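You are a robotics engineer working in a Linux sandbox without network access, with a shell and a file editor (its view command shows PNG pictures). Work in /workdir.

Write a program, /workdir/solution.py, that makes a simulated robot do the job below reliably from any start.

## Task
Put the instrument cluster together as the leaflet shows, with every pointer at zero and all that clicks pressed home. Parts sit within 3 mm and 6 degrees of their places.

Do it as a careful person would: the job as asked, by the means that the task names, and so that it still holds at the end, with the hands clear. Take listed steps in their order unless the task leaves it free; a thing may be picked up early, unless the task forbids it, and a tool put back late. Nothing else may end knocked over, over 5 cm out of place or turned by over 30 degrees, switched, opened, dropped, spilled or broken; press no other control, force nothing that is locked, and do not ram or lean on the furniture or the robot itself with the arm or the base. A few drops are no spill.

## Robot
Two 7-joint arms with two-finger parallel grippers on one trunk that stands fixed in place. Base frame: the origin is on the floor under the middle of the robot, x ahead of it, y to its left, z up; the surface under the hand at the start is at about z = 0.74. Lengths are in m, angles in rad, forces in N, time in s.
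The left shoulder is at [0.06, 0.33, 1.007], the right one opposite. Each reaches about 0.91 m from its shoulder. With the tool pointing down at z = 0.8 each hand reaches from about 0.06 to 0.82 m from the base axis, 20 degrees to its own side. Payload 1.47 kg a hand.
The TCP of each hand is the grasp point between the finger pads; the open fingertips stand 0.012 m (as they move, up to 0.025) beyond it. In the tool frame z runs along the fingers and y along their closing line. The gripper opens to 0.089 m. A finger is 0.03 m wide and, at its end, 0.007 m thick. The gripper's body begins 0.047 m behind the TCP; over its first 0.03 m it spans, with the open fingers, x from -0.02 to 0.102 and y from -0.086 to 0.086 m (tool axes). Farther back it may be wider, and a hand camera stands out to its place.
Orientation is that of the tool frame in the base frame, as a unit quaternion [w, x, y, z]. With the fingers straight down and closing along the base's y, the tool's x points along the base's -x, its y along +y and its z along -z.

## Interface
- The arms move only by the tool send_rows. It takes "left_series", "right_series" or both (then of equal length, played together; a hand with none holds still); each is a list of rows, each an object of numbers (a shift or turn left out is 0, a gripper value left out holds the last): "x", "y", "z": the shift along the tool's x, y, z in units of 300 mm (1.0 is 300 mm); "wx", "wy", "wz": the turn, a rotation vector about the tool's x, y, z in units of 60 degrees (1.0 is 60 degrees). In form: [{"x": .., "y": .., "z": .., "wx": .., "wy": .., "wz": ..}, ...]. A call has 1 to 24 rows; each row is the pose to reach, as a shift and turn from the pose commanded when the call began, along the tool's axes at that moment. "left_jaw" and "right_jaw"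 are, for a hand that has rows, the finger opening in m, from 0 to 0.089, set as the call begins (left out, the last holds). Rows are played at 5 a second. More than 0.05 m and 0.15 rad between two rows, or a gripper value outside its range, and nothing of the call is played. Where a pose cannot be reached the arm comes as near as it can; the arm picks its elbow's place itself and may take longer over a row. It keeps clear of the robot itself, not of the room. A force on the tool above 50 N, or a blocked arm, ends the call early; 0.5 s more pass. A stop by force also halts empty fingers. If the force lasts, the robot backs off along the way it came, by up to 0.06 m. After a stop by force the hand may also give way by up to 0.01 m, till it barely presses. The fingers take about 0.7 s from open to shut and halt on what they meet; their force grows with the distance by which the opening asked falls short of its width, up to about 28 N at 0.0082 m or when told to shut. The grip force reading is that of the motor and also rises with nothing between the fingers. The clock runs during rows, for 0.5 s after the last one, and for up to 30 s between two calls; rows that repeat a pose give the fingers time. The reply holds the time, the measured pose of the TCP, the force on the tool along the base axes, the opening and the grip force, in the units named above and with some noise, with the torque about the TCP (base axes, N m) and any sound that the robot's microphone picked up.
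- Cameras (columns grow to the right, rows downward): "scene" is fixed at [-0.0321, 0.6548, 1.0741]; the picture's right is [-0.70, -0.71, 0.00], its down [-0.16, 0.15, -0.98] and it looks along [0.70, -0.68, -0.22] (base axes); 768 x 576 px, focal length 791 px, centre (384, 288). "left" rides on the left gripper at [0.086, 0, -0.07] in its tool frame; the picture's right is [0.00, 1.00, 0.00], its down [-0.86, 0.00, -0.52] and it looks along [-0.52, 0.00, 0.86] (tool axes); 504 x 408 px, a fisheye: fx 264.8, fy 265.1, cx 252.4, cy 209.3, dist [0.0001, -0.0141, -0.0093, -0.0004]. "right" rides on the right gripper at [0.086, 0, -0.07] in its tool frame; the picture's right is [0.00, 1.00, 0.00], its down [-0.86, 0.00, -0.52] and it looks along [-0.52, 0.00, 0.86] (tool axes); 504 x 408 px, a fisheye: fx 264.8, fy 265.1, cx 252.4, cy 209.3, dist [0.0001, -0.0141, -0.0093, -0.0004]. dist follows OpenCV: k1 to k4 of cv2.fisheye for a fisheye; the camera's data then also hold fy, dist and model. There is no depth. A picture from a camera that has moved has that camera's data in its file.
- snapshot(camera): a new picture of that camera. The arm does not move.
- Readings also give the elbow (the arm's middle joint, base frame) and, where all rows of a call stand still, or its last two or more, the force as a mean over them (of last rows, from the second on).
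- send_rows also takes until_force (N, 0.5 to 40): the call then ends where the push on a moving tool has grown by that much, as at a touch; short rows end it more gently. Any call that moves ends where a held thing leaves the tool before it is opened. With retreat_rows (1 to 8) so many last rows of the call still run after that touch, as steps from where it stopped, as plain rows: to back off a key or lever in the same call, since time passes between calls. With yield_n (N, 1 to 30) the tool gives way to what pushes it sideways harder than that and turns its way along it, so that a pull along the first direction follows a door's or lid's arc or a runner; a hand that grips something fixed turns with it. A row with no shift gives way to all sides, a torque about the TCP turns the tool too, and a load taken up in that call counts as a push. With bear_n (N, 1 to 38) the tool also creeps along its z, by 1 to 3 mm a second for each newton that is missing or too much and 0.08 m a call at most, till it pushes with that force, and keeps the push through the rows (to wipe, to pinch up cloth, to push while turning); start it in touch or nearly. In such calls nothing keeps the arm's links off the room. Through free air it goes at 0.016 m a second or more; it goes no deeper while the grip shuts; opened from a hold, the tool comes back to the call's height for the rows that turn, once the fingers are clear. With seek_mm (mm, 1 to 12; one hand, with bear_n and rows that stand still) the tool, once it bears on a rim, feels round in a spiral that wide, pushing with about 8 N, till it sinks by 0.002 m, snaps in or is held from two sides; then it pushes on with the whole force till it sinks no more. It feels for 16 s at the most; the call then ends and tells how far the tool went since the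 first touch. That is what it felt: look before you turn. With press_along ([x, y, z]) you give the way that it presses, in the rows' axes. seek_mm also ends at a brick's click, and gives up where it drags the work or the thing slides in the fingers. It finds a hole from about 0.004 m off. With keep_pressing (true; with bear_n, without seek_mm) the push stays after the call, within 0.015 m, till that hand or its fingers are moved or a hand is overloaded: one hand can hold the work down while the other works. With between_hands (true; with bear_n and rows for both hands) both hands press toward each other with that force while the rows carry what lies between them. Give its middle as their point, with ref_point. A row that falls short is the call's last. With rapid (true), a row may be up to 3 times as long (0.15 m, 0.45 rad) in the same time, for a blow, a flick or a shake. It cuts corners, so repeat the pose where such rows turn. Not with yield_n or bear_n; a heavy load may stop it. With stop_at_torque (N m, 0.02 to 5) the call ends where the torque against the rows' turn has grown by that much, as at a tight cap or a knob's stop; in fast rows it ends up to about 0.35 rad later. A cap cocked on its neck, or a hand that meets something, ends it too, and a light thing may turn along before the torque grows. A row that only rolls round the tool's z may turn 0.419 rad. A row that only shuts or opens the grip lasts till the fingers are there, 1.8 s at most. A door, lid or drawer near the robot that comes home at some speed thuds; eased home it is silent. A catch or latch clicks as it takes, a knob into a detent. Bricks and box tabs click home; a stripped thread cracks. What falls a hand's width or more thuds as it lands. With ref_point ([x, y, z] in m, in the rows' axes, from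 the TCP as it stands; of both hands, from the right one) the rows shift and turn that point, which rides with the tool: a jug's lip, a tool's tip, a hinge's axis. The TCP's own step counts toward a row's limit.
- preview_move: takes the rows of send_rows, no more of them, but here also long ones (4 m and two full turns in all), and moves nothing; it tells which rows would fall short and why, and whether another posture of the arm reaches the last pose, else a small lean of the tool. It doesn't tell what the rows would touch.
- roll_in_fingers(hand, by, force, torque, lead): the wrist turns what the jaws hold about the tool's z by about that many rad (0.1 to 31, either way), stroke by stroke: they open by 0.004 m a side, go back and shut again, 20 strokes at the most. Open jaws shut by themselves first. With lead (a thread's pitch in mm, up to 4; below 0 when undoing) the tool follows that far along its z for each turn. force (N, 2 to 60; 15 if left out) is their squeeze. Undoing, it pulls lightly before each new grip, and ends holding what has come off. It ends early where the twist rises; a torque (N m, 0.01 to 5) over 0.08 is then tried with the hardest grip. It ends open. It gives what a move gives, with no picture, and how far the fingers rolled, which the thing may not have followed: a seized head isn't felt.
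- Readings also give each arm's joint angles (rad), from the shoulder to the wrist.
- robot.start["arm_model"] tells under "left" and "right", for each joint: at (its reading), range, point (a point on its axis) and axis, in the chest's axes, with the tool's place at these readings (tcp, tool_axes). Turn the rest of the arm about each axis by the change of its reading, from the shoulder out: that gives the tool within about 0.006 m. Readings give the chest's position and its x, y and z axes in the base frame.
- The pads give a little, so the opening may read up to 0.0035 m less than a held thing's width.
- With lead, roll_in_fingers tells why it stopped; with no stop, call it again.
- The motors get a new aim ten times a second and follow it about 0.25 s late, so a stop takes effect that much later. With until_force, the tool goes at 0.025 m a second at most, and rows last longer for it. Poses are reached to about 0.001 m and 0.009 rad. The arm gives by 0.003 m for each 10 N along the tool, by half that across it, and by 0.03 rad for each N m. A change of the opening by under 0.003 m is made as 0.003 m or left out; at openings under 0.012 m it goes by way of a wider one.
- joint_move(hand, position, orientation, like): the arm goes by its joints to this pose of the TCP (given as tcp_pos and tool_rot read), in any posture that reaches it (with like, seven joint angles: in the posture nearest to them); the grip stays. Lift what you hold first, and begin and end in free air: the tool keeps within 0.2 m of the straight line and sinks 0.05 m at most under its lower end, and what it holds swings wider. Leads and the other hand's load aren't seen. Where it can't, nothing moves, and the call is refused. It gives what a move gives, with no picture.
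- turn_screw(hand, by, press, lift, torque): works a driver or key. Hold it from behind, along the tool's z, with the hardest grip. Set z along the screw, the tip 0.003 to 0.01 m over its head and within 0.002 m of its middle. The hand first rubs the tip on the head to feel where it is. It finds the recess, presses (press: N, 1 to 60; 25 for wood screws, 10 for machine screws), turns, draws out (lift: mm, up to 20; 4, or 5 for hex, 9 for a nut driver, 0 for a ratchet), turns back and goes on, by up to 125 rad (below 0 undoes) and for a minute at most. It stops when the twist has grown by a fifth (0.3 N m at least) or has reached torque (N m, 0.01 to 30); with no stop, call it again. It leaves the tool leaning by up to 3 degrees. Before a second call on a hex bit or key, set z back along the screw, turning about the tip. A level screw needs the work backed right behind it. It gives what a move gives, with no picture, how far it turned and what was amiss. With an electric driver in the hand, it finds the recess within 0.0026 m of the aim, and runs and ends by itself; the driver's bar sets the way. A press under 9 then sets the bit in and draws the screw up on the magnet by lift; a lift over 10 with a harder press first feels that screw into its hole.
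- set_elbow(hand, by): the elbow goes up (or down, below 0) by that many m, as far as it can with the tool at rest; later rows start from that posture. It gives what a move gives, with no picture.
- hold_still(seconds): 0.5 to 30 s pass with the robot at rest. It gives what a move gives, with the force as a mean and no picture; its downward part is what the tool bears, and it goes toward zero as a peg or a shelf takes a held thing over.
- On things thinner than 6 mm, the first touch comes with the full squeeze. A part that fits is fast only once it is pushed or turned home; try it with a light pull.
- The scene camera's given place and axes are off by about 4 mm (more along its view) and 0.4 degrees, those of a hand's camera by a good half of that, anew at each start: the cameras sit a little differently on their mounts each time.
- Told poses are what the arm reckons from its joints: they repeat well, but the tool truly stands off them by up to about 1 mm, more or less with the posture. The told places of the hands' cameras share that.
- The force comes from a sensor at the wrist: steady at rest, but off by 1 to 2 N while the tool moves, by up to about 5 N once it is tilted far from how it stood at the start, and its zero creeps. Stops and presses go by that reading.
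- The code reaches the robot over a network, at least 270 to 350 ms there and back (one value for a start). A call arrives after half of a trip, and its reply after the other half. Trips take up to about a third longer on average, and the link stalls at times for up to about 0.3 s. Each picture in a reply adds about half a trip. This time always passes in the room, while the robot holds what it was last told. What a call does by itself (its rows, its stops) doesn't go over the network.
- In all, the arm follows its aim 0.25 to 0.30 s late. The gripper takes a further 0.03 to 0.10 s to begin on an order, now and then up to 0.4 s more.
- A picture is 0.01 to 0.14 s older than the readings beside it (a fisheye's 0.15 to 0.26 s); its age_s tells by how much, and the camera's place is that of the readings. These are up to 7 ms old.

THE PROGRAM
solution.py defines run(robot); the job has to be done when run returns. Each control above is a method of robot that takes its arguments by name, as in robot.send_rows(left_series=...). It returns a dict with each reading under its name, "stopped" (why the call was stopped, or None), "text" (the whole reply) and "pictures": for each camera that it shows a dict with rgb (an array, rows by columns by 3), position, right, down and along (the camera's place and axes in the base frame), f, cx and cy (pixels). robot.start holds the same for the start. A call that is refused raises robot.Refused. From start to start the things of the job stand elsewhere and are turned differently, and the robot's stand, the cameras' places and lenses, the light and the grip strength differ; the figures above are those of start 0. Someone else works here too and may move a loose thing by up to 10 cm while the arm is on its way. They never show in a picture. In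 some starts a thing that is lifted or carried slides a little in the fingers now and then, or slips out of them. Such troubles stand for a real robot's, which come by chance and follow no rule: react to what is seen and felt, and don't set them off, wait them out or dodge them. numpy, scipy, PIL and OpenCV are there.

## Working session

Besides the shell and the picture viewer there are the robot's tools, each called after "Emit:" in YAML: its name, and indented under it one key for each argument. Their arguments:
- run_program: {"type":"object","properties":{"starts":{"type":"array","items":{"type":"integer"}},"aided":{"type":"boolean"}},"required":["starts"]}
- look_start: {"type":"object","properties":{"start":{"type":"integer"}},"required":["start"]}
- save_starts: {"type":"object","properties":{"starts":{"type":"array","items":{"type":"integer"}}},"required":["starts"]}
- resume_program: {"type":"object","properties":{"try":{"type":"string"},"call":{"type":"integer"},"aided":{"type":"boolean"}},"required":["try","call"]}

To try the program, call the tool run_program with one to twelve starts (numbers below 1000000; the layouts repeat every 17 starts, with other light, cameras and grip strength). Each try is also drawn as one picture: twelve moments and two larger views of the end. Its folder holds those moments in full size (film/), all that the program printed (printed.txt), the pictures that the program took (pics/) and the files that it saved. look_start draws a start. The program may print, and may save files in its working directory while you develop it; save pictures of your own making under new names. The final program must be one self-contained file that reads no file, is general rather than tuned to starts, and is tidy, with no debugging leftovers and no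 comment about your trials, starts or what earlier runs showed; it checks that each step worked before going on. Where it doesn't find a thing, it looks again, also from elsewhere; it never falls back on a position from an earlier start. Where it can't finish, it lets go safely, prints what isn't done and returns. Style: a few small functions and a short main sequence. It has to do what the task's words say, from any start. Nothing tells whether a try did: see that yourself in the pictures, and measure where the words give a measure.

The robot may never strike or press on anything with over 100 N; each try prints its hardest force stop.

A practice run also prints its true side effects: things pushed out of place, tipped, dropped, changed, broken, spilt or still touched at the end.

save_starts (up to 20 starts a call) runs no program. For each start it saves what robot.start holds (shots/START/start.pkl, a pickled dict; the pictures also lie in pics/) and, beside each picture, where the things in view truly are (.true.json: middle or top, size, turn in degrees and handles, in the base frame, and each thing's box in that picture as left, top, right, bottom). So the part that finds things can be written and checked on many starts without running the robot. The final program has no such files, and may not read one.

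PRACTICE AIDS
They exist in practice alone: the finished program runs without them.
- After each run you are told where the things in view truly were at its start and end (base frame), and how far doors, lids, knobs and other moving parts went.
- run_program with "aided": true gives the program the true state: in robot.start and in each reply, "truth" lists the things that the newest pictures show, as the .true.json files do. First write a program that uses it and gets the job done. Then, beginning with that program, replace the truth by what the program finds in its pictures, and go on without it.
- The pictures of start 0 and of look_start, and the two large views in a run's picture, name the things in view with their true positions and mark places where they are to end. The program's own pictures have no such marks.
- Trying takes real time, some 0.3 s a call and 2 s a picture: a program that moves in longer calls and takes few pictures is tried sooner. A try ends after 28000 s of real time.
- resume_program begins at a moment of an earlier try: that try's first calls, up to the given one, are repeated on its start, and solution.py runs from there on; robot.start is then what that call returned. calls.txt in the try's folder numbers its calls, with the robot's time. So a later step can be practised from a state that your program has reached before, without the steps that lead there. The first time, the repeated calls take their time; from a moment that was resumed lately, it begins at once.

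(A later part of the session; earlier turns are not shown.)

Emit:
run_program:
  starts: [88,72,35,80,81,99,83,84,104,89,90,92]
  aided: true

```text
start 88: the program ran to its end; ended at 1429 s after 766 calls; force stops 0; side effects: none; picture: runs/038_start88/film.png
truly, at the start (base frame, m): cluster circuit board middle [0.603, 0.02, 0.786], turned -90.0 degrees; dial plate middle [0.603, 0.305, 0.763], turned -90.0 degrees; blue dial lamp middle [0.486, 0.197, 0.754], turned -3.0 degrees; blue dial lamp middle [0.706, 0.236, 0.746], turned -56.0 degrees; blue dial lamp middle [0.534, 0.293, 0.754], turned -40.0 degrees; blue dial lamp middle [0.53, 0.054, 0.754], turned 32.0 degrees; mileage display middle [0.416, 0.402, 0.756], turned -61.0 degrees; long orange pointer middle [0.444, 0.229, 0.759], turned -90.0 degrees; long orange pointer middle [0.444, 0.337, 0.759], turned -90.0 degrees; short orange pointer middle [0.45, 0.277, 0.759], turned -90.0 degrees; short orange pointer middle [0.45, 0.385, 0.759], turned -90.0 degrees; black cluster hood middle [0.447, -0.323, 0.759], turned -86.0 degrees; clear cluster lens middle [0.594, -0.313, 0.763], turned -86.0 degrees; red trip button middle [0.68, 0.147, 0.746], turned -93.0 degrees; cluster housing middle [0.453, 0.02, 0.763], turned -90.0 degrees; small blue kit board middle [0.514, -0.319, 0.753], turned -86.0 degrees
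truly, at the end (base frame, m): cluster circuit board middle [0.453, 0.019, 0.782], turned -90.0 degrees; dial plate middle [0.453, 0.019, 0.773], turned -90.0 degrees; mileage display middle [0.42, 0.019, 0.763], turned -91.0 degrees; long orange pointer middle [0.45, -0.02, 0.783], turned -90.0 degrees; long orange pointer middle [0.45, 0.076, 0.783], turned -90.0 degrees; short orange pointer middle [0.448, -0.083, 0.783], turned -90.0 degrees; black cluster hood middle [0.453, 0.02, 0.784], turned -90.0 degrees; clear cluster lens middle [0.453, 0.02, 0.792], turned -90.0 degrees; red trip button middle [0.417, -0.089, 0.807], turned 176.0 degrees; small blue kit board middle [0.514, -0.319, 0.753], turned -86.0 degrees; wide blue kit board middle [0.515, 0.158, 0.75], turned -90.0 degrees
766 All parts are fitted.
766 cpu 271

start 72: the program ran to its end; ended at 1335 s after 720 calls; force stops 0; side effects: none; picture: runs/038_start72/film.png
truly, at the start (base frame, m): cluster circuit board middle [0.703, 0.02, 0.786], turned -90.0 degrees; dial plate middle [0.703, 0.305, 0.763], turned -90.0 degrees; blue dial lamp middle [0.476, 0.053, 0.754], turned -38.0 degrees; blue dial lamp middle [0.478, 0.093, 0.754], turned -58.0 degrees; blue dial lamp middle [0.485, 0.311, 0.754], turned -98.0 degrees; blue dial lamp middle [0.798, 0.331, 0.746], turned -56.0 degrees; mileage display middle [0.474, 0.391, 0.756], turned 120.0 degrees; long orange pointer middle [0.544, 0.229, 0.759], turned -90.0 degrees; long orange pointer middle [0.544, 0.337, 0.759], turned -90.0 degrees; short orange pointer middle [0.55, 0.277, 0.759], turned -90.0 degrees; short orange pointer middle [0.55, 0.385, 0.759], turned -90.0 degrees; black cluster hood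 middle [0.543, -0.327, 0.759], turned -81.0 degrees; clear cluster lens middle [0.69, -0.305, 0.763], turned -81.0 degrees; red trip button middle [0.619, 0.177, 0.754], turned 83.0 degrees; wide blue kit board middle [0.615, 0.158, 0.75], turned -90.0 degrees; cluster housing middle [0.553, 0.02, 0.763], turned -90.0 degrees
truly, at the end (base frame, m): cluster circuit board middle [0.552, 0.019, 0.782], turned -90.0 degrees; dial plate middle [0.552, 0.019, 0.773], turned -90.0 degrees; mileage display middle [0.519, 0.019, 0.763], turned -90.0 degrees; long orange pointer middle [0.549, -0.02, 0.783], turned -90.0 degrees; long orange pointer middle [0.55, 0.076, 0.783], turned -91.0 degrees; short orange pointer middle [0.547, -0.083, 0.783], turned -90.0 degrees; short orange pointer middle [0.547, 0.127, 0.783], turned -89.0 degrees; black cluster hood middle [0.553, 0.02, 0.784], turned -90.0 degrees; clear cluster lens middle [0.553, 0.02, 0.792], turned -90.0 degrees; red trip button middle [0.516, -0.089, 0.807], turned 13.0 degrees; small blue kit board middle [0.611, -0.317, 0.753], turned -81.0 degrees
720 All parts are fitted.
720 cpu 246

start 35: the program ran to its end; ended at 1359 s after 751 calls; force stops 0; side effects: none; picture: runs/038_start35/film.png
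truly, at the start (base frame, m): cluster circuit board middle [0.653, 0.02, 0.786], turned -90.0 degrees; dial plate middle [0.727, 0.319, 0.759], turned 1.0 degrees; blue dial lamp middle [0.553, 0.2, 0.754], turned 11.0 degrees; blue dial lamp middle [0.528, 0.296, 0.754], turned -91.0 degrees; blue dial lamp middle [0.446, 0.245, 0.754], turned -42.0 degrees; blue dial lamp middle [0.413, 0.266, 0.754], turned -146.0 degrees; mileage display middle [0.601, 0.409, 0.756], turned -105.0 degrees; long orange pointer middle [0.494, 0.229, 0.759], turned -90.0 degrees; long orange pointer middle [0.494, 0.337, 0.759], turned -90.0 degrees; short orange pointer middle [0.5, 0.277, 0.759], turned -90.0 degrees; short orange pointer middle [0.5, 0.385, 0.759], turned -90.0 degrees; black cluster hood middle [0.504, -0.302, 0.759], turned -97.0 degrees; clear cluster lens middle [0.651, -0.32, 0.763], turned -97.0 degrees; red trip button middle [0.404, 0.079, 0.746], turned 120.0 degrees; cluster housing middle [0.503, 0.02, 0.763], turned -90.0 degrees; small blue kit board middle [0.572, -0.311, 0.753], turned -97.0 degrees
truly, at the end (base frame, m): cluster circuit board middle [0.503, 0.019, 0.782], turned -90.0 degrees; dial plate middle [0.503, 0.02, 0.773], turned -90.0 degrees; mileage display middle [0.47, 0.019, 0.763], turned -91.0 degrees; long orange pointer middle [0.5, -0.02, 0.783], turned -90.0 degrees; long orange pointer middle [0.5, 0.076, 0.783], turned -91.0 degrees; short orange pointer middle [0.498, 0.127, 0.783], turned -89.0 degrees; short orange pointer middle [0.499, -0.083, 0.783], turned -91.0 degrees; black cluster hood middle [0.503, 0.02, 0.784], turned -90.0 degrees; clear cluster lens middle [0.503, 0.02, 0.792], turned -90.0 degrees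; red trip button middle [0.467, -0.089, 0.807], turned 50.0 degrees; small blue kit board middle [0.572, -0.311, 0.753], turned -97.0 degrees; wide blue kit board middle [0.565, 0.158, 0.75], turned -90.0 degrees
751 All parts are fitted.
751 cpu 249

start 80: the program ran to its end; ended at 1501 s after 790 calls; force stops 0; side effects: none; picture: runs/038_start80/film.png
truly, at the start (base frame, m): cluster circuit board middle [0.603, 0.02, 0.786], turned -90.0 degrees; dial plate middle [0.603, 0.305, 0.763], turned -90.0 degrees; blue dial lamp middle [0.399, 0.229, 0.754], turned 170.0 degrees; blue dial lamp middle [0.493, 0.178, 0.754], turned 36.0 degrees; blue dial lamp middle [0.362, 0.182, 0.754], turned -9.0 degrees; blue dial lamp middle [0.365, 0.309, 0.754], turned -60.0 degrees; mileage display middle [0.586, 0.451, 0.749], turned 179.0 degrees; long orange pointer middle [0.444, 0.229, 0.759], turned -90.0 degrees; long orange pointer middle [0.444, 0.337, 0.759], turned -90.0 degrees; short orange pointer middle [0.45, 0.277, 0.759], turned -90.0 degrees; short orange pointer middle [0.45, 0.385, 0.759], turned -90.0 degrees; black cluster hood middle [0.403, -0.36, 0.759], turned -80.0 degrees; clear cluster lens middle [0.597, -0.296, 0.763], turned -92.0 degrees; red trip button middle [0.683, 0.354, 0.746], turned 142.0 degrees; cluster housing middle [0.453, 0.02, 0.763], turned -90.0 degrees; wide blue kit board middle [0.515, 0.158, 0.75], turned -90.0 degrees
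truly, at the end (base frame, m): cluster circuit board middle [0.453, 0.019, 0.782], turned -90.0 degrees; dial plate middle [0.453, 0.019, 0.773], turned -90.0 degrees; mileage display middle [0.42, 0.019, 0.763], turned -91.0 degrees; long orange pointer middle [0.451, -0.02, 0.783], turned -90.0 degrees; long orange pointer middle [0.451, 0.076, 0.783], turned -90.0 degrees; short orange pointer middle [0.448, -0.083, 0.783], turned -88.0 degrees; short orange pointer middle [0.449, 0.127, 0.783], turned -91.0 degrees; black cluster hood middle [0.453, 0.02, 0.784], turned -90.0 degrees; clear cluster lens middle [0.453, 0.02, 0.792], turned -90.0 degrees; red trip button middle [0.417, -0.089, 0.807], turned 52.0 degrees; small blue kit board middle [0.517, -0.293, 0.753], turned -92.0 degrees; wide blue kit board middle [0.515, 0.158, 0.75], turned -90.0 degrees
790 All parts are fitted.
790 cpu 281

start 81: the program ran to its end; ended at 1313 s after 713 calls; force stops 0; side effects: none; picture: runs/038_start81/film.png
truly, at the start (base frame, m): cluster circuit board middle [0.653, -0.03, 0.786], turned -90.0 degrees; dial plate middle [0.72, 0.317, 0.759], turned 44.0 degrees; blue dial lamp middle [0.742, 0.026, 0.746], turned -3.0 degrees; blue dial lamp middle [0.432, 0.255, 0.754], turned 32.0 degrees; blue dial lamp middle [0.412, 0.134, 0.754], turned -73.0 degrees; blue dial lamp middle [0.472, 0.333, 0.754], turned 17.0 degrees; mileage display middle [0.421, 0.39, 0.756], turned -92.0 degrees; long orange pointer middle [0.494, 0.179, 0.759], turned -90.0 degrees; long orange pointer middle [0.494, 0.287, 0.759], turned -90.0 degrees; short orange pointer middle [0.5, 0.227, 0.759], turned -90.0 degrees; short orange pointer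 middle [0.5, 0.335, 0.759], turned -90.0 degrees; black cluster hood middle [0.489, -0.448, 0.759], turned 78.0 degrees; clear cluster lens middle [0.649, -0.358, 0.763], turned -93.0 degrees; red trip button middle [0.444, 0.124, 0.754], turned -170.0 degrees; cluster housing middle [0.503, -0.03, 0.763], turned -90.0 degrees; wide blue kit board middle [0.565, 0.108, 0.75], turned -90.0 degrees
truly, at the end (base frame, m): cluster circuit board middle [0.503, -0.031, 0.782], turned -90.0 degrees; dial plate middle [0.503, -0.031, 0.773], turned -90.0 degrees; mileage display middle [0.47, -0.031, 0.763], turned -90.0 degrees; long orange pointer middle [0.5, -0.07, 0.783], turned -89.0 degrees; long orange pointer middle [0.5, 0.026, 0.783], turned -90.0 degrees; short orange pointer middle [0.499, -0.133, 0.783], turned -92.0 degrees; short orange pointer middle [0.498, 0.077, 0.783], turned -91.0 degrees; black cluster hood middle [0.503, -0.03, 0.784], turned 90.0 degrees; clear cluster lens middle [0.503, -0.03, 0.792], turned -90.0 degrees; red trip button middle [0.467, -0.139, 0.807], turned 100.0 degrees; small blue kit board middle [0.569, -0.354, 0.753], turned -93.0 degrees; return label middle [0.75, 0.71, 0.815], turned -90.0 degrees
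713 All parts are fitted.
713 cpu 238

start 99: the program ran to its end; ended at 1801 s after 977 calls; force stops 0; side effects: none; picture: runs/038_start99/film.png
truly, at the start (base frame, m): cluster circuit board middle [0.753, -0.03, 0.786], turned -90.0 degrees; dial plate middle [0.753, 0.255, 0.763], turned -90.0 degrees; blue dial lamp middle [0.869, 0.189, 0.746], turned -82.0 degrees; blue dial lamp middle [0.513, 0.222, 0.754], turned -38.0 degrees; blue dial lamp middle [0.841, 0.054, 0.746], turned 172.0 degrees; blue dial lamp middle [0.707, 0.212, 0.754], turned -171.0 degrees; mileage display middle [0.629, 0.39, 0.756], turned 86.0 degrees; long orange pointer middle [0.594, 0.179, 0.759], turned -90.0 degrees; long orange pointer middle [0.594, 0.287, 0.759], turned -90.0 degrees; short orange pointer middle [0.6, 0.227, 0.759], turned -90.0 degrees; short orange pointer middle [0.6, 0.335, 0.759], turned -90.0 degrees; black cluster hood middle [0.614, -0.398, 0.759], turned 101.0 degrees; clear cluster lens middle [0.75, -0.373, 0.763], turned -84.0 degrees; red trip button middle [0.555, 0.329, 0.754], turned 96.0 degrees; cluster housing middle [0.603, -0.03, 0.763], turned -90.0 degrees; wide blue kit board middle [0.665, 0.108, 0.75], turned -90.0 degrees
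truly, at the end (base frame, m): cluster circuit board middle [0.604, -0.029, 0.782], turned -90.0 degrees; dial plate middle [0.603, -0.03, 0.773], turned -90.0 degrees; mileage display middle [0.571, -0.029, 0.763], turned -90.0 degrees; long orange pointer middle [0.601, -0.069, 0.783], turned -91.0 degrees; long orange pointer middle [0.601, 0.027, 0.783], turned -88.0 degrees; short orange pointer middle [0.599, -0.132, 0.783], turned -90.0 degrees; short orange pointer middle [0.599, 0.078, 0.783], turned -90.0 degrees; black cluster hood middle [0.603, -0.03, 0.784], turned 90.0 degrees; clear cluster lens middle [0.603, -0.03, 0.792], turned -90.0 degrees; red trip button middle [0.568, -0.137, 0.807], turned 6.0 degrees; small blue kit board middle [0.67, -0.381, 0.753], turned -84.0 degrees
312 lamp: the lamp is no longer there
977 All parts are fitted.
977 cpu 780

start 83: the program ran to its end; ended at 1309 s after 707 calls; force stops 0; side effects: none; picture: runs/038_start83/film.png
truly, at the start (base frame, m): cluster circuit board middle [0.653, 0.07, 0.786], turned -90.0 degrees; dial plate middle [0.729, 0.427, 0.759], turned 176.0 degrees; blue dial lamp middle [0.401, 0.365, 0.746], turned -70.0 degrees; blue dial lamp middle [0.431, 0.353, 0.754], turned 23.0 degrees; blue dial lamp middle [0.549, 0.237, 0.754], turned -17.0 degrees; blue dial lamp middle [0.588, 0.233, 0.754], turned 39.0 degrees; mileage display middle [0.424, 0.444, 0.756], turned 145.0 degrees; long orange pointer middle [0.494, 0.279, 0.759], turned -90.0 degrees; long orange pointer middle [0.494, 0.387, 0.759], turned -90.0 degrees; short orange pointer middle [0.5, 0.327, 0.759], turned -90.0 degrees; short orange pointer middle [0.5, 0.435, 0.759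], turned -90.0 degrees; black cluster hood middle [0.494, -0.295, 0.759], turned -93.0 degrees; clear cluster lens middle [0.671, -0.251, 0.763], turned -88.0 degrees; red trip button middle [0.456, 0.24, 0.754], turned 8.0 degrees; wide blue kit board middle [0.565, 0.208, 0.75], turned -90.0 degrees; cluster housing middle [0.503, 0.07, 0.763], turned -90.0 degrees
truly, at the end (base frame, m): cluster circuit board middle [0.503, 0.069, 0.782], turned -90.0 degrees; dial plate middle [0.503, 0.07, 0.773], turned -90.0 degrees; mileage display middle [0.47, 0.069, 0.763], turned -91.0 degrees; long orange pointer middle [0.5, 0.03, 0.783], turned -88.0 degrees; long orange pointer middle [0.5, 0.126, 0.783], turned -89.0 degrees; short orange pointer middle [0.498, 0.177, 0.783], turned -89.0 degrees; short orange pointer middle [0.498, -0.033, 0.783], turned -91.0 degrees; black cluster hood middle [0.503, 0.07, 0.784], turned -90.0 degrees; clear cluster lens middle [0.503, 0.07, 0.792], turned -90.0 degrees; red trip button middle [0.467, -0.039, 0.807], turned -82.0 degrees; small blue kit board middle [0.591, -0.253, 0.753], turned -88.0 degrees; wide blue kit board middle [0.565, 0.208, 0.75], turned -90.0 degrees
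707 All parts are fitted.
707 cpu 243

start 84: the program ran to its end; ended at 1782 s after 1006 calls; force stops 0; side effects: none; picture: runs/038_start84/film.png
truly, at the start (base frame, m): cluster circuit board middle [0.603, -0.03, 0.786], turned -90.0 degrees; dial plate middle [0.639, 0.34, 0.759], turned -174.0 degrees; blue dial lamp middle [0.404, 0.333, 0.754], turned 139.0 degrees; blue dial lamp middle [0.361, 0.148, 0.754], turned 90.0 degrees; blue dial lamp middle [0.392, 0.212, 0.754], turned -167.0 degrees; blue dial lamp middle [0.688, 0.175, 0.746], turned -50.0 degrees; mileage display middle [0.484, 0.381, 0.756], turned -123.0 degrees; long orange pointer middle [0.444, 0.179, 0.759], turned -90.0 degrees; long orange pointer middle [0.444, 0.287, 0.759], turned -90.0 degrees; short orange pointer middle [0.45, 0.227, 0.759], turned -90.0 degrees; short orange pointer middle [0.45, 0.335, 0.759], turned -90.0 degrees; black cluster hood middle [0.446, -0.439, 0.759], turned 108.0 degrees; clear cluster lens middle [0.623, -0.366, 0.763], turned -90.0 degrees; red trip button middle [0.365, 0.26, 0.754], turned 55.0 degrees; cluster housing middle [0.453, -0.03, 0.763], turned -90.0 degrees; wide blue kit board middle [0.515, 0.108, 0.75], turned -90.0 degrees
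truly, at the end (base frame, m): cluster circuit board middle [0.452, -0.03, 0.782], turned -90.0 degrees; dial plate middle [0.452, -0.03, 0.773], turned -90.0 degrees; mileage display middle [0.419, -0.03, 0.763], turned -91.0 degrees; long orange pointer middle [0.45, -0.069, 0.783], turned -92.0 degrees; long orange pointer middle [0.45, 0.026, 0.783], turned -90.0 degrees; short orange pointer middle [0.448, 0.078, 0.783], turned -88.0 degrees; short orange pointer middle [0.447, -0.132, 0.783], turned -89.0 degrees; black cluster hood middle [0.452, -0.03, 0.784], turned 90.0 degrees; clear cluster lens middle [0.452, -0.03, 0.792], turned -90.0 degrees; red trip button middle [0.416, -0.138, 0.807], turned 5.0 degrees; small blue kit board middle [0.543, -0.366, 0.753], turned -90.0 degrees
775 hood: the hood did not go in
837 hood: the hood slipped
1006 All parts are fitted.
1006 cpu 317

start 104: the program ran to its end; ended at 2407 s after 1361 calls; force stops 0; side effects: none; picture: runs/038_start104/film.png
truly, at the start (base frame, m): cluster circuit board middle [0.703, -0.03, 0.786], turned -90.0 degrees; dial plate middle [0.749, 0.304, 0.759], turned 15.0 degrees; blue dial lamp middle [0.581, 0.306, 0.754], turned -21.0 degrees; blue dial lamp middle [0.481, 0.053, 0.754], turned -37.0 degrees; blue dial lamp middle [0.484, 0.154, 0.754], turned -111.0 degrees; blue dial lamp middle [0.427, 0.248, 0.746], turned -124.0 degrees; mileage display middle [0.505, 0.379, 0.756], turned -51.0 degrees; long orange pointer middle [0.544, 0.179, 0.759], turned -90.0 degrees; long orange pointer middle [0.544, 0.287, 0.759], turned -90.0 degrees; short orange pointer middle [0.55, 0.227, 0.759], turned -90.0 degrees; short orange pointer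 middle [0.55, 0.335, 0.759], turned -90.0 degrees; black cluster hood middle [0.545, -0.377, 0.759], turned -80.0 degrees; clear cluster lens middle [0.691, -0.351, 0.763], turned -80.0 degrees; red trip button middle [0.627, 0.141, 0.754], turned 156.0 degrees; cluster housing middle [0.553, -0.03, 0.763], turned -90.0 degrees; wide blue kit board middle [0.615, 0.108, 0.75], turned -90.0 degrees
truly, at the end (base frame, m): cluster circuit board middle [0.552, -0.029, 0.782], turned -90.0 degrees; dial plate middle [0.553, -0.029, 0.773], turned -90.0 degrees; mileage display middle [0.519, -0.029, 0.763], turned -90.0 degrees; long orange pointer middle [0.549, -0.069, 0.783], turned -90.0 degrees; long orange pointer middle [0.549, 0.027, 0.783], turned -90.0 degrees; short orange pointer middle [0.547, -0.132, 0.783], turned -89.0 degrees; short orange pointer middle [0.547, 0.078, 0.783], turned -90.0 degrees; black cluster hood middle [0.552, -0.027, 0.786], turned -90.0 degrees; clear cluster lens middle [0.691, -0.351, 0.763], turned -80.0 degrees; red trip button middle [0.627, 0.141, 0.754], turned 156.0 degrees; small blue kit board middle [0.612, -0.365, 0.753], turned -80.0 degrees; return label middle [0.8, 0.71, 0.815], turned -90.0 degrees; label feeder middle [0.826, 0.71, 0.777], turned -90.0 degrees; wide blue kit board middle [0.615, 0.108, 0.75], turned -90.0 degrees
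611 hood: the hood slipped
830 hood: the hood does not lie right
924 hood: the hood cannot be reached
1018 hood: the hood cannot be reached
1263 hood: the hood does not lie right
1357 hood: the hood cannot be reached
1361 Not done: hood, lens, catches of the lens, button
1361 cpu 555

start 89: the program ran to its end; ended at 1304 s after 713 calls; force stops 0; side effects: none; picture: runs/038_start89/film.png
truly, at the start (base frame, m): cluster circuit board middle [0.703, 0.02, 0.786], turned -90.0 degrees; dial plate middle [0.703, 0.305, 0.763], turned -90.0 degrees; blue dial lamp middle [0.476, 0.053, 0.754], turned -38.0 degrees; blue dial lamp middle [0.478, 0.093, 0.754], turned -58.0 degrees; blue dial lamp middle [0.485, 0.311, 0.754], turned -98.0 degrees; blue dial lamp middle [0.798, 0.331, 0.746], turned -56.0 degrees; mileage display middle [0.474, 0.391, 0.756], turned 120.0 degrees; long orange pointer middle [0.544, 0.229, 0.759], turned -90.0 degrees; long orange pointer middle [0.544, 0.337, 0.759], turned -90.0 degrees; short orange pointer middle [0.55, 0.277, 0.759], turned -90.0 degrees; short orange pointer middle [0.55, 0.385, 0.759], turned -90.0 degrees; black cluster hood middle [0.543, -0.327, 0.759], turned -81.0 degrees; clear cluster lens middle [0.69, -0.305, 0.763], turned -81.0 degrees; red trip button middle [0.619, 0.177, 0.754], turned 83.0 degrees; cluster housing middle [0.553, 0.02, 0.763], turned -90.0 degrees; wide blue kit board middle [0.615, 0.158, 0.75], turned -90.0 degrees
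truly, at the end (base frame, m): cluster circuit board middle [0.553, 0.02, 0.782], turned -90.0 degrees; dial plate middle [0.553, 0.02, 0.773], turned -90.0 degrees; mileage display middle [0.52, 0.02, 0.763], turned -89.0 degrees; long orange pointer middle [0.551, -0.02, 0.783], turned -90.0 degrees; long orange pointer middle [0.55, 0.076, 0.783], turned -90.0 degrees; short orange pointer middle [0.549, -0.082, 0.783], turned -90.0 degrees; short orange pointer middle [0.548, 0.127, 0.783], turned -90.0 degrees; black cluster hood middle [0.553, 0.02, 0.784], turned -90.0 degrees; clear cluster lens middle [0.553, 0.02, 0.792], turned -90.0 degrees; red trip button middle [0.518, -0.088, 0.807], turned -7.0 degrees; small blue kit board middle [0.611, -0.317, 0.753], turned -81.0 degrees
713 All parts are fitted.
713 cpu 248

start 90: the program ran to its end; ended at 1319 s after 731 calls; force stops 0; side effects: none; picture: runs/038_start90/film.png
truly, at the start (base frame, m): cluster circuit board middle [0.603, 0.02, 0.786], turned -90.0 degrees; dial plate middle [0.603, 0.305, 0.763], turned -90.0 degrees; blue dial lamp middle [0.73, 0.283, 0.746], turned 30.0 degrees; blue dial lamp middle [0.474, 0.171, 0.754], turned -160.0 degrees; blue dial lamp middle [0.698, 0.108, 0.746], turned -13.0 degrees; blue dial lamp middle [0.682, 0.237, 0.746], turned 9.0 degrees; mileage display middle [0.424, 0.42, 0.756], turned -160.0 degrees; long orange pointer middle [0.444, 0.229, 0.759], turned -90.0 degrees; long orange pointer middle [0.444, 0.337, 0.759], turned -90.0 degrees; short orange pointer middle [0.45, 0.277, 0.759], turned -90.0 degrees; short orange pointer middle [0.45, 0.385, 0.759], turned -90.0 degrees; black cluster hood middle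 [0.416, -0.316, 0.759], turned -87.0 degrees; clear cluster lens middle [0.618, -0.308, 0.763], turned -89.0 degrees; red trip button middle [0.385, 0.286, 0.754], turned 159.0 degrees; wide blue kit board middle [0.515, 0.158, 0.75], turned -90.0 degrees; cluster housing middle [0.453, 0.02, 0.763], turned -90.0 degrees
truly, at the end (base frame, m): cluster circuit board middle [0.454, 0.02, 0.782], turned -90.0 degrees; dial plate middle [0.454, 0.02, 0.773], turned -90.0 degrees; mileage display middle [0.421, 0.02, 0.763], turned -90.0 degrees; long orange pointer middle [0.451, -0.019, 0.783], turned -90.0 degrees; long orange pointer middle [0.451, 0.077, 0.783], turned -90.0 degrees; short orange pointer middle [0.449, 0.128, 0.783], turned -88.0 degrees; short orange pointer middle [0.449, -0.082, 0.783], turned -90.0 degrees; black cluster hood middle [0.453, 0.02, 0.784], turned -90.0 degrees; clear cluster lens middle [0.453, 0.02, 0.792], turned -90.0 degrees; red trip button middle [0.418, -0.088, 0.807], turned 67.0 degrees; small blue kit board middle [0.538, -0.309, 0.753], turned -89.0 degrees; wide blue kit board middle [0.515, 0.158, 0.75], turned -90.0 degrees
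731 All parts are fitted.
731 cpu 245

start 92: the program ran to its end; ended at 1351 s after 753 calls; force stops 0; side effects: none; picture: runs/038_start92/film.png
truly, at the start (base frame, m): cluster circuit board middle [0.603, -0.08, 0.786], turned -90.0 degrees; dial plate middle [0.684, 0.259, 0.759], turned 20.0 degrees; blue dial lamp middle [0.372, 0.037, 0.754], turned -124.0 degrees; blue dial lamp middle [0.648, 0.112, 0.754], turned -91.0 degrees; blue dial lamp middle [0.37, 0.085, 0.754], turned -8.0 degrees; blue dial lamp middle [0.413, 0.289, 0.754], turned 3.0 degrees; mileage display middle [0.465, 0.349, 0.754], turned -112.0 degrees; long orange pointer middle [0.444, 0.129, 0.759], turned -90.0 degrees; long orange pointer middle [0.444, 0.237, 0.759], turned -90.0 degrees; short orange pointer middle [0.45, 0.177, 0.759], turned -90.0 degrees; short orange pointer middle [0.45, 0.285, 0.759], turned -90.0 degrees; black cluster hood middle [0.424, -0.519, 0.759], turned 88.0 degrees; clear cluster lens middle [0.593, -0.403, 0.763], turned -81.0 degrees; red trip button middle [0.494, 0.102, 0.754], turned 171.0 degrees; cluster housing middle [0.453, -0.08, 0.763], turned -90.0 degrees; wide blue kit board middle [0.515, 0.058, 0.75], turned -90.0 degrees
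truly, at the end (base frame, m): cluster circuit board middle [0.453, -0.081, 0.782], turned -90.0 degrees; dial plate middle [0.453, -0.081, 0.773], turned -90.0 degrees; mileage display middle [0.42, -0.081, 0.763], turned -90.0 degrees; long orange pointer middle [0.45, -0.12, 0.783], turned -90.0 degrees; long orange pointer middle [0.45, -0.024, 0.783], turned -90.0 degrees; short orange pointer middle [0.448, -0.183, 0.783], turned -90.0 degrees; short orange pointer middle [0.448, 0.027, 0.783], turned -90.0 degrees; black cluster hood middle [0.453, -0.08, 0.784], turned 90.0 degrees; clear cluster lens middle [0.453, -0.08, 0.792], turned -90.0 degrees; red trip button middle [0.417, -0.189, 0.807], turned 81.0 degrees; small blue kit board middle [0.514, -0.416, 0.753], turned -81.0 degrees; return label middle [0.7, 0.66, 0.815], turned -90.0 degrees; label feeder middle [0.726, 0.66, 0.777], turned -90.0 degrees; red tape gun middle [0.638, 0.811, 0.769], turned 0.0 degrees
753 All parts are fitted.
753 cpu 252
```

```bash
cd /workdir; for s in 84 104; do echo "### $s"; awk '/^== hood/{f=1} f' runs/038_start$s/notes.txt | grep -v ' found ' | cut -c1-90 | awk '/^== lens/{exit} {print}' | head -130; done
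```

```text
### 84
== hood (call 619, cpu 256)
619 plan right 1.25 397.2 -454.5 782.6 -72 179.7
628 remeasure housing 0.83 -0.4 -0.7 0.2 0 0 -0.2
628 plan right 1.25 397.2 -454.5 782.6 -72 179.7
634 inspect hood 0.90 445.5 -438.3 769 -72.1 0.1
634 plan right 1.25 396.5 -454.1 782.7 107.9 179.9
638 still hood 0.67 0.8 0.6 0.6 0 0 -0.1
645 in hand hood 0.69 0 -0.2 2.5 -1.4 1.2 0.2
648 in hand hood 0.69 -0.2 1.1 -4.3 2.5 0 0
650 in hand hood 0.61 -0.1 -0.4 0.8 -0.6 0.1 -0.1
654 on  2.58 -0.7 0.4 -2.6 0.1 0.1 0.1
654 over  2.58 0.7 0.3 2.5 -0.1 0.1 -0.1
655 in hand hood 0.59 0.2 -0.5 -1.3 -0.6 -0.3 0.2
659 on  4.22 -0.2 0 -4.1 0 -0.1 0.1
659 over  4.12 0.1 0 4.1 0 -0.1 -0.1
660 in hand hood 0.64 0 -0.1 0 -0.5 0 0
663 on  6.71 -0.5 -0.1 -4.1 0 -0.2 -0.2
664 on  4.11 -0.5 0.1 -4 -0.1 -0.1 -0.2
664 over  4.01 -0.1 0.1 4.1 0.1 -0.1 0.2
665 in hand hood 0.69 0 0.1 -0.5 -0.2 -0.2 0
669 on  4.06 -0.3 0.4 -4.1 -0.2 -0.2 0.2
669 over  4.06 0 0.1 4.2 0.2 -0.2 -0.2
670 in hand hood 0.69 -0.2 0.1 0.2 -0.1 0.1 -0.2
674 on  3.97 -0.9 0.8 -4 0 0 0
674 over  3.97 0.4 0.1 4 0 0 0
675 in hand hood 0.62 -0.1 0.4 -1.4 0.6 0 -0.1
677 on  8.31 -1.2 1.3 -6.9 0.6 -0.1 -0.1
678 on  6.91 -0.9 1.2 -5.5 0.2 0 -0.1
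679 on  5.51 -0.9 1.3 -5.5 0.2 0 -0.1
679 over  5.51 0 0.5 5.3 -0.2 0 0.1
680 in hand hood 0.63 0.1 -0.3 0.5 -0.1 -0.1 0.1
684 on  5.53 -1.1 1 -4.8 0.3 0.1 0
685 on  4.83 -1 1 -4.8 0.3 0.1 0
685 over  4.83 0.3 0 4.6 -0.3 0.1 0
686 in hand hood 0.56 -0.5 0.2 0.5 -0.3 0.3 -0.5
690 on  5.94 -0.8 0.2 -6.6 0.1 0 0
690 over  6.64 -0.2 -0.6 6.6 -0.1 0 0
691 in hand hood 0.62 0.2 0 -1.6 -0.1 -0.3 0.2
695 on  7.43 -1.2 0.6 -7.2 -0.2 -0.4 -0.1
695 over  7.23 -0.3 0.6 7.4 0.2 -0.4 0.1
696 in hand hood 0.67 0.2 -0.2 1.4 -0.1 -0.3 0.1
700 on  8.13 -0.2 0.2 -9.1 -0.1 0.1 0
700 over  9.13 -1.3 -0.2 9.2 0.1 0.1 0
701 in hand hood 0.54 -0.3 0.1 1 -0.3 0.1 -0.3
705 on  8.45 0.6 0.4 -7.3 -0.1 0.1 -0.2
706 on  7.25 -0.1 1.4 -5.6 -0.1 0.2 -0.5
707 on  5.55 -0.2 1.6 -4.4 -0.1 0.2 -0.5
708 on  4.35 -0.2 1.7 -4.6 0 0.1 -0.3
708 over  4.55 0.5 0.3 4.6 0 0.2 0.3
709 in hand hood 0.63 0.1 0.3 -1.4 0.4 -0.4 0
711 on  8.85 -0.4 1.7 -6.9 -0.3 0 -0.5
712 on  6.85 -0.6 1.5 -6 -0.3 0 -0.5
713 on  5.95 -0.5 1.5 -5.1 -0.6 0 -0.5
714 on  5.05 -0.7 1.5 -6.1 -0.5 0 -0.6
714 over  6.05 0.6 0.1 6.5 0.5 0 0.6
715 in hand hood 0.63 0.4 -0.2 -0.1 0.6 -0.3 0.4
719 on  6.08 -0.3 1.5 -6.1 -0.2 -0.1 -0.1
719 over  6.08 0.4 -0.1 6.2 0.2 -0.1 0.1
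720 in hand hood 0.56 0 -0.1 0 0 0.1 0
724 on  6.68 -0.4 1.1 -6.1 -0.6 -0.1 0
724 over  6.08 0.3 -0.6 6.6 0.6 -0.1 0
725 in hand hood 0.57 -0.1 0.1 0.9 -0.6 0 -0.2
729 on  8.02 0.2 -0.4 -7.7 -0.1 0.1 0.2
729 over  7.72 -0.6 -2.1 7.8 0.1 0.1 -0.2
730 in hand hood 0.54 -0.3 1 -0.8 0.1 0.3 -0.4
734 on  7.88 0.1 -0.2 -7.4 -0.1 -0.3 -0.2
734 over  7.38 -1.5 1.4 7.5 0.1 -0.3 0.2
735 in hand hood 0.52 0.4 -0.9 0.4 0.2 -0.5 0.3
739 on  8.25 0.4 -0.5 -8.1 0.1 0.2 -0.1
739 over  8.15 -0.1 1.7 8.1 -0.1 0.2 0.1
740 in hand hood 0.57 0.3 -0.3 0.6 -0.2 -0.2 0.3
744 on  6.96 0.6 1 -5.5 -0.1 0.2 0
745 on  5.46 0.6 1.2 -4.4 -0.1 0.1 0
746 on  4.36 0.5 1 -4.7 -0.1 0.2 0
746 over  4.66 1 -0.3 4.8 0.1 0.2 0
747 in hand hood 0.65 0 0.2 -1.1 0.4 0 0
749 on  7.88 -2.2 0.9 -5.7 0.5 0.2 0
750 on  5.68 -2 1 -5.4 0.3 0 0
750 over  5.38 0.2 0.2 5.1 -0.3 0 0
751 in hand hood 0.61 0.2 -0.5 0.4 -0.6 -0.2 0.2
754 on  8.91 1.1 -0.1 -8.3 0 -0.2 0
755 on  8.31 1.1 -0.1 -8.4 0 -0.2 0
755 over  8.41 -2.9 -0.8 8.4 0 -0.2 0
756 in hand hood 0.68 -0.1 0.4 0.1 0.1 -0.4 -0.1
760 on  8.22 -0.2 -0.9 -7.8 -0.2 -0.1 -0.3
760 over  7.82 1.3 -2.6 8 0.2 -0.1 0.3
761 in hand hood 0.47 0.1 0.8 -0.7 0 -0.2 0.1
765 on  7.68 0.7 0.2 -7.4 -0.2 0.1 -0.2
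765 over  7.38 2.2 0.5 7.6 0.2 0.1 0.2
766 in hand hood 0.65 -0.2 -0.7 -0.5 0.6 0.1 -0.2
768 on  8.55 -3 1.3 -6.3 0.6 0.1 -0.2
769 on  6.25 -2.8 1.2 -5.7 0.5 0 -0.2
769 over  5.65 1.3 -0.1 5.2 -0.5 0 0.2
770 in hand hood 0.55 0 -0.1 0.4 -0.2 0.1 0.1
773 on  9.07 -0.1 0.4 -8.4 0.3 -0.6 0.2
774 on  8.37 0.3 0.4 -8.7 0.2 -0.5 0.2
774 over  8.67 -1.3 -0.8 8.5 -0.2 -0.5 -0.2
775 in hand hood 0.59 -0.2 0.2 0.5 -0.2 0.1 -0.2
775  ERR 0.00 0 0 0 0 180 0
775 !! hood: the hood did not go in
== hood (call 786, cpu 261)
814 plan right 1.25 397.3 -454.6 783.3 107.8 179.9
822 remeasure housing 0.86 1.1 -0.2 0.2 0 0 0
822 plan right 1.25 397.3 -454.6 783.3 107.8 179.9
828 inspect hood 0.90 445.8 -438.4 769.2 -72.3 0.1
828 plan right 1.25 396.7 -454 782.9 107.7 179.9
832 still hood 0.69 0.5 0.4 0.5 0 0 -0.1
837  ERR 0.00 0 0 0 0 180 0
837 !! hood: the hood slipped
== hood (call 839, cpu 282)
867 plan right 1.25 396.5 -453.9 782.3 -72.3 179.7
875 remeasure housing 0.80 -1.1 -0.3 -0.3 0 0 0.1
875 plan right 1.25 396.5 -453.9 782.3 -72.3 179.7
881 inspect hood 0.87 445.6 -438.4 769.4 -72.3 0.1
881 plan right 1.25 396.6 -454.1 783.2 107.7 179.9
885 still hood 0.72 0.6 0.2 0.2 0 0 0
892 in hand hood 0.99 0.2 -0.3 0.9 -0.6 -0.1 0.2
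895 in hand hood 0.82 0 0.1 -0.4 0.3 0 0
897 in hand hood 0.88 0 0 0.2 -0.1 0 0
900 over  1.24 1.1 0.5 1.3 0 0 -0.1
908 lies hood 0.95 0.2 -0.2 -1.3 0.1 -0.2 0
### 104
== hood (call 587, cpu 246)
587 plan right 1.25 494.4 -387.1 783.6 100.4 179.5
596 remeasure housing 0.87 -1.6 0.2 0.6 0 0 0
596 plan right 1.25 494.4 -387.1 783.6 100.4 179.5
602 inspect hood 0.79 544.8 -377.5 769.6 -79.5 0.7
602 plan right 1.25 494.2 -386.7 783.5 100.5 179.3
606 still hood 0.66 0 0.3 0.3 0 0 -0.1
611  ERR 0.00 0 0 0 0 180 0
611 !! hood: the hood slipped
== hood (call 615, cpu 248)
643 plan right 1.25 493.6 -386.8 783.8 100.2 179.5
651 remeasure housing 0.87 -0.4 0 0.6 0 0 0.1
651 plan right 1.25 493.6 -386.8 783.8 100.2 179.5
657 inspect hood 0.77 544.2 -377.4 769.6 -79.7 0.6
657 plan right 1.25 493.6 -386.5 783.5 100.3 179.4
661 still hood 0.71 0.2 0.5 0.6 0 0 0
668 in hand hood 1.00 -0.1 -0.1 0.8 -0.5 0.4 0
671 in hand hood 0.89 0 0 0.1 0 0 0
673 in hand hood 0.97 0 0.1 -0.2 0.2 0 0
677 on  3.50 0.3 0.2 -3.4 -0.1 0 -0.3
677 over  3.40 -0.6 0.2 3.5 0.1 0 0.3
678 in hand hood 0.96 0.1 -0.2 0 -0.4 -0.1 0.1
682 on  2.92 -0.1 0.3 -2.7 0.3 -0.1 0.4
682 over  2.72 0.8 0.1 2.5 -0.3 -0.1 -0.4
683 in hand hood 1.00 0 -0.2 0 -0.6 -0.2 0
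687 on  2.55 0.3 0.3 -2.6 -0.4 -0.1 0
687 over  2.55 -0.3 0.2 2.9 0.4 -0.1 0
688 in hand hood 0.97 0 -0.1 0.6 -0.3 -0.2 0
691 over  1.76 0.1 -0.1 1.7 -0.1 -0.3 -0.2
699 lies hood 0.78 -0.8 -0.2 0.1 -0.1 -2 -0.3
699 plan right 1.25 500.9 -25.7 810.3 90.1 178
703 inspect hood 0.94 552.3 -26.6 796.1 -89.9 1.8
703 plan right 1.25 500.8 -26.3 809.9 90.1 178.2
707 still hood 0.89 4.7 0.5 0.5 0 0 -0.1
713 inspect hood 0.93 552.4 -26.9 796.3 -89.9 1.7
713 plan right 1.25 500.8 -26.6 810 90.1 178.3
717 still hood 0.91 4.2 0.6 0.5 0 0 0
724 in hand hood 0.90 0 -0.2 -0.1 -0.4 0.2 0
726 in hand hood 0.87 -0.1 0.1 0.3 -0.1 0 -0.1
728 in hand hood 0.97 0.1 0 0 0 0 0.1
732 on  2.38 -0.3 0 -2.1 0 -0.6 -0.3
732 over  2.08 0.2 0 2.1 0 -0.6 0.3
733 in hand hood 0.97 0 -0.1 0 -0.4 -0.1 0
737 on  2.84 -0.5 0.7 -3.4 0 0 0.1
737 over  3.34 0.4 0.8 3.3 0 0 -0.1
738 in hand hood 0.99 0 -0.1 0.2 -0.5 -0.1 0
742 on  2.53 -0.6 0.5 -2.5 0 -0.1 0.2
742 over  2.53 0.4 0.4 2.6 0 -0.1 -0.2
743 in hand hood 0.99 0.2 -0.2 -0.3 -0.2 -0.4 0.1
747 on  3.26 0.3 0.1 -2.8 -0.1 -0.2 0.1
747 over  2.76 -0.6 -0.2 2.9 0.1 -0.2 -0.1
748 in hand hood 0.98 0 0.1 0.5 -0.1 -0.4 0
752 on  3.61 0.3 0.6 -3.4 0.1 0 -0.1
752 over  3.41 -0.2 -0.1 3.3 -0.1 0 0.1
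753 in hand hood 0.98 0.1 -0.1 -0.4 -0.1 -0.2 0
757 on  4.33 0.2 0.2 -3.4 -0.1 0 0.1
758 on  3.43 0 0.1 -3.8 0 0.2 0.1
758 over  3.83 0.5 -0.8 3.8 0 0.2 -0.1
759 in hand hood 0.95 0 0 0.5 -0.3 -0.3 -0.1
763 on  4.07 -0.5 0.3 -3.1 -0.4 0 0
764 on  3.07 -0.1 0.6 -3.4 0.2 0 0
764 over  3.37 -0.9 1.4 3.2 -0.2 0 0
765 in hand hood 0.99 0 -0.1 0.1 -0.2 -0.3 0
769 on  3.37 0.1 0.6 -3.7 -0.4 0.2 0.1
769 over  3.67 -0.7 -0.2 4 0.4 0.1 -0.1
770 in hand hood 0.97 0.2 0 -0.1 0.2 -0.3 0.1
774 on  5.85 -0.5 0.5 -3.6 -0.2 0 -0.1
775 on  3.55 0.3 0.2 -3 -0.2 0 -0.1
776 on  2.95 -0.4 0.4 -1.6 -0.3 -0.3 -0.1
776 over  1.55 1.8 0.2 1.8 0.3 -0.3 0.1
784 lies hood 0.90 0.4 -0.4 0.1 0 -2 0
784 plan right 1.25 500.7 -27.1 810.2 90.4 178
788 inspect hood 0.86 552.3 -26.6 796.4 -89.5 2.2
788 plan right 1.25 500.8 -26.5 810.2 90.5 177.8
792 still hood 0.79 5 0.5 0.1 0 0 -0.1
798 inspect hood 0.85 552.4 -27.2 796.5 -89.6 1.8
798 plan right 1.25 500.8 -27.2 810.1 90.4 178.2
802 still hood 0.95 0.3 0.4 0.5 0 0 -0.1
809 in hand hood 0.90 0.1 -0.3 0.5 -0.5 0 0.1
811 in hand hood 0.89 -0.1 0.1 0.3 -0.1 0.1 -0.1
813 in hand hood 0.97 0 0.1 0.1 0 0 0
817 on  2.36 0.1 -0.5 -2.9 -0.1 -0.1 0
817 over  2.86 -0.1 -0.5 2.9 0.1 -0.1 0
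818 in hand hood 0.97 0.1 -0.2 0 -0.5 -0.1 0
822 on  2.31 -0.1 0.7 -1.3 0.2 -0.5 0.2
822 over  1.31 0.4 0.9 1.2 -0.2 -0.5 -0.2
830 lies hood 0.82 0 0.2 0.1 0 -2 0
830  ERR 0.00 0 0 0 0 180 0
830 !! hood: the hood does not lie right
== hood (call 834, cpu 282)
918 plan right 5.91 503.5 -1.6 809.3 -90.4 163.4
924 inspect hood 0.80 548.7 -23.1 783 -90.3 8.4
924 plan None inf 548.7 -23.1 783 -90.3 8.4
924  ERR 0.00 0 0 0 0 180 0
924 !! hood: the hood cannot be reached
== hood (call 928, cpu 347)
1012 plan None inf 550.6 -11.5 777.9 -89.4 2.5
1018 inspect hood 0.73 549.1 -19.4 775.7 -89.8 4.7
1018 plan None inf 549.1 -19.4 775.7 -89.8 4.7
1018  ERR 0.00 0 0 0 0 180 0
1018 !! hood: the hood cannot be reached
== hood (call 1022, cpu 415)
1106 plan right 8.94 502.8 -40 808.3 94.2 163.8
1112 inspect hood 0.82 549 -21 783.4 -85.2 12.1
1112 plan right 6.90 499.7 -15.3 805.5 -86.7 171.7
1116 still hood 0.53 0 0.7 0.1 -0.1 0.1 -0.4
1123 in hand hood 0.40 -0.2 0.4 -1.6 0.6 -0.9 -0.3
1125 in hand hood 0.46 -0.1 0 -2.8 0.2 -2.5 0
1127 in hand hood 0.38 -0.3 0 -0.9 -0.1 0.2 0
1131 on  6.74 -1.1 -0.4 -7.2 0 0.1 0.1
1131 over  7.24 -0.2 0.5 7.2 0 -0.1 -0.1
1132 in hand hood 0.43 -0.1 0 -1.2 0.1 -0.6 -0.1
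1136 on  7.87 -1 -0.1 -6.3 0.1 -0.1 0
1137 on  6.37 -0.6 0 -5 0.3 0.5 0
1138 on  5.07 -0.5 0.1 -4.5 0.2 0.6 -0.1
1138 over  4.57 0 -0.1 4.9 0.3 -0.6 0.1
1139 in hand hood 0.91 0.4 -0.1 -0.4 -0.2 -3.8 0.1
1143 on  2.94 -1.2 -0.4 0.8 0.1 -0.3 -0.3
1143 over  -0.76 -1.4 0.2 -0.7 0.1 0.3 0.3
1151 lies hood 0.70 3.4 0 -1.5 -0.1 -0.8 0
1151 plan right 1.25 501.1 -30.5 808.6 90.4 179.2
1155 inspect hood 0.88 552.2 -30.7 794.9 -89.6 0.5
1155 plan right 1.25 500.7 -31 808.6 90.4 179.5
1159 still hood 0.87 0.3 0.5 0.2 0 0 -0.2
1166 in hand hood 0.89 0 -0.1 0.4 -0.3 0.2 0
1168 in hand hood 0.87 0.1 0 0.2 -0.1 -0.1 0.1
1170 in hand hood 0.92 0 0 0 0.1 0 0
1174 on  2.80 -0.6 0.4 -2.4 -0.1 -0.2 0.1
1174 over  2.40 0.8 0.4 2.5 0.1 -0.2 -0.1
1175 in hand hood 0.97 -0.1 0 -0.1 -0.3 -0.1 -0.1
```

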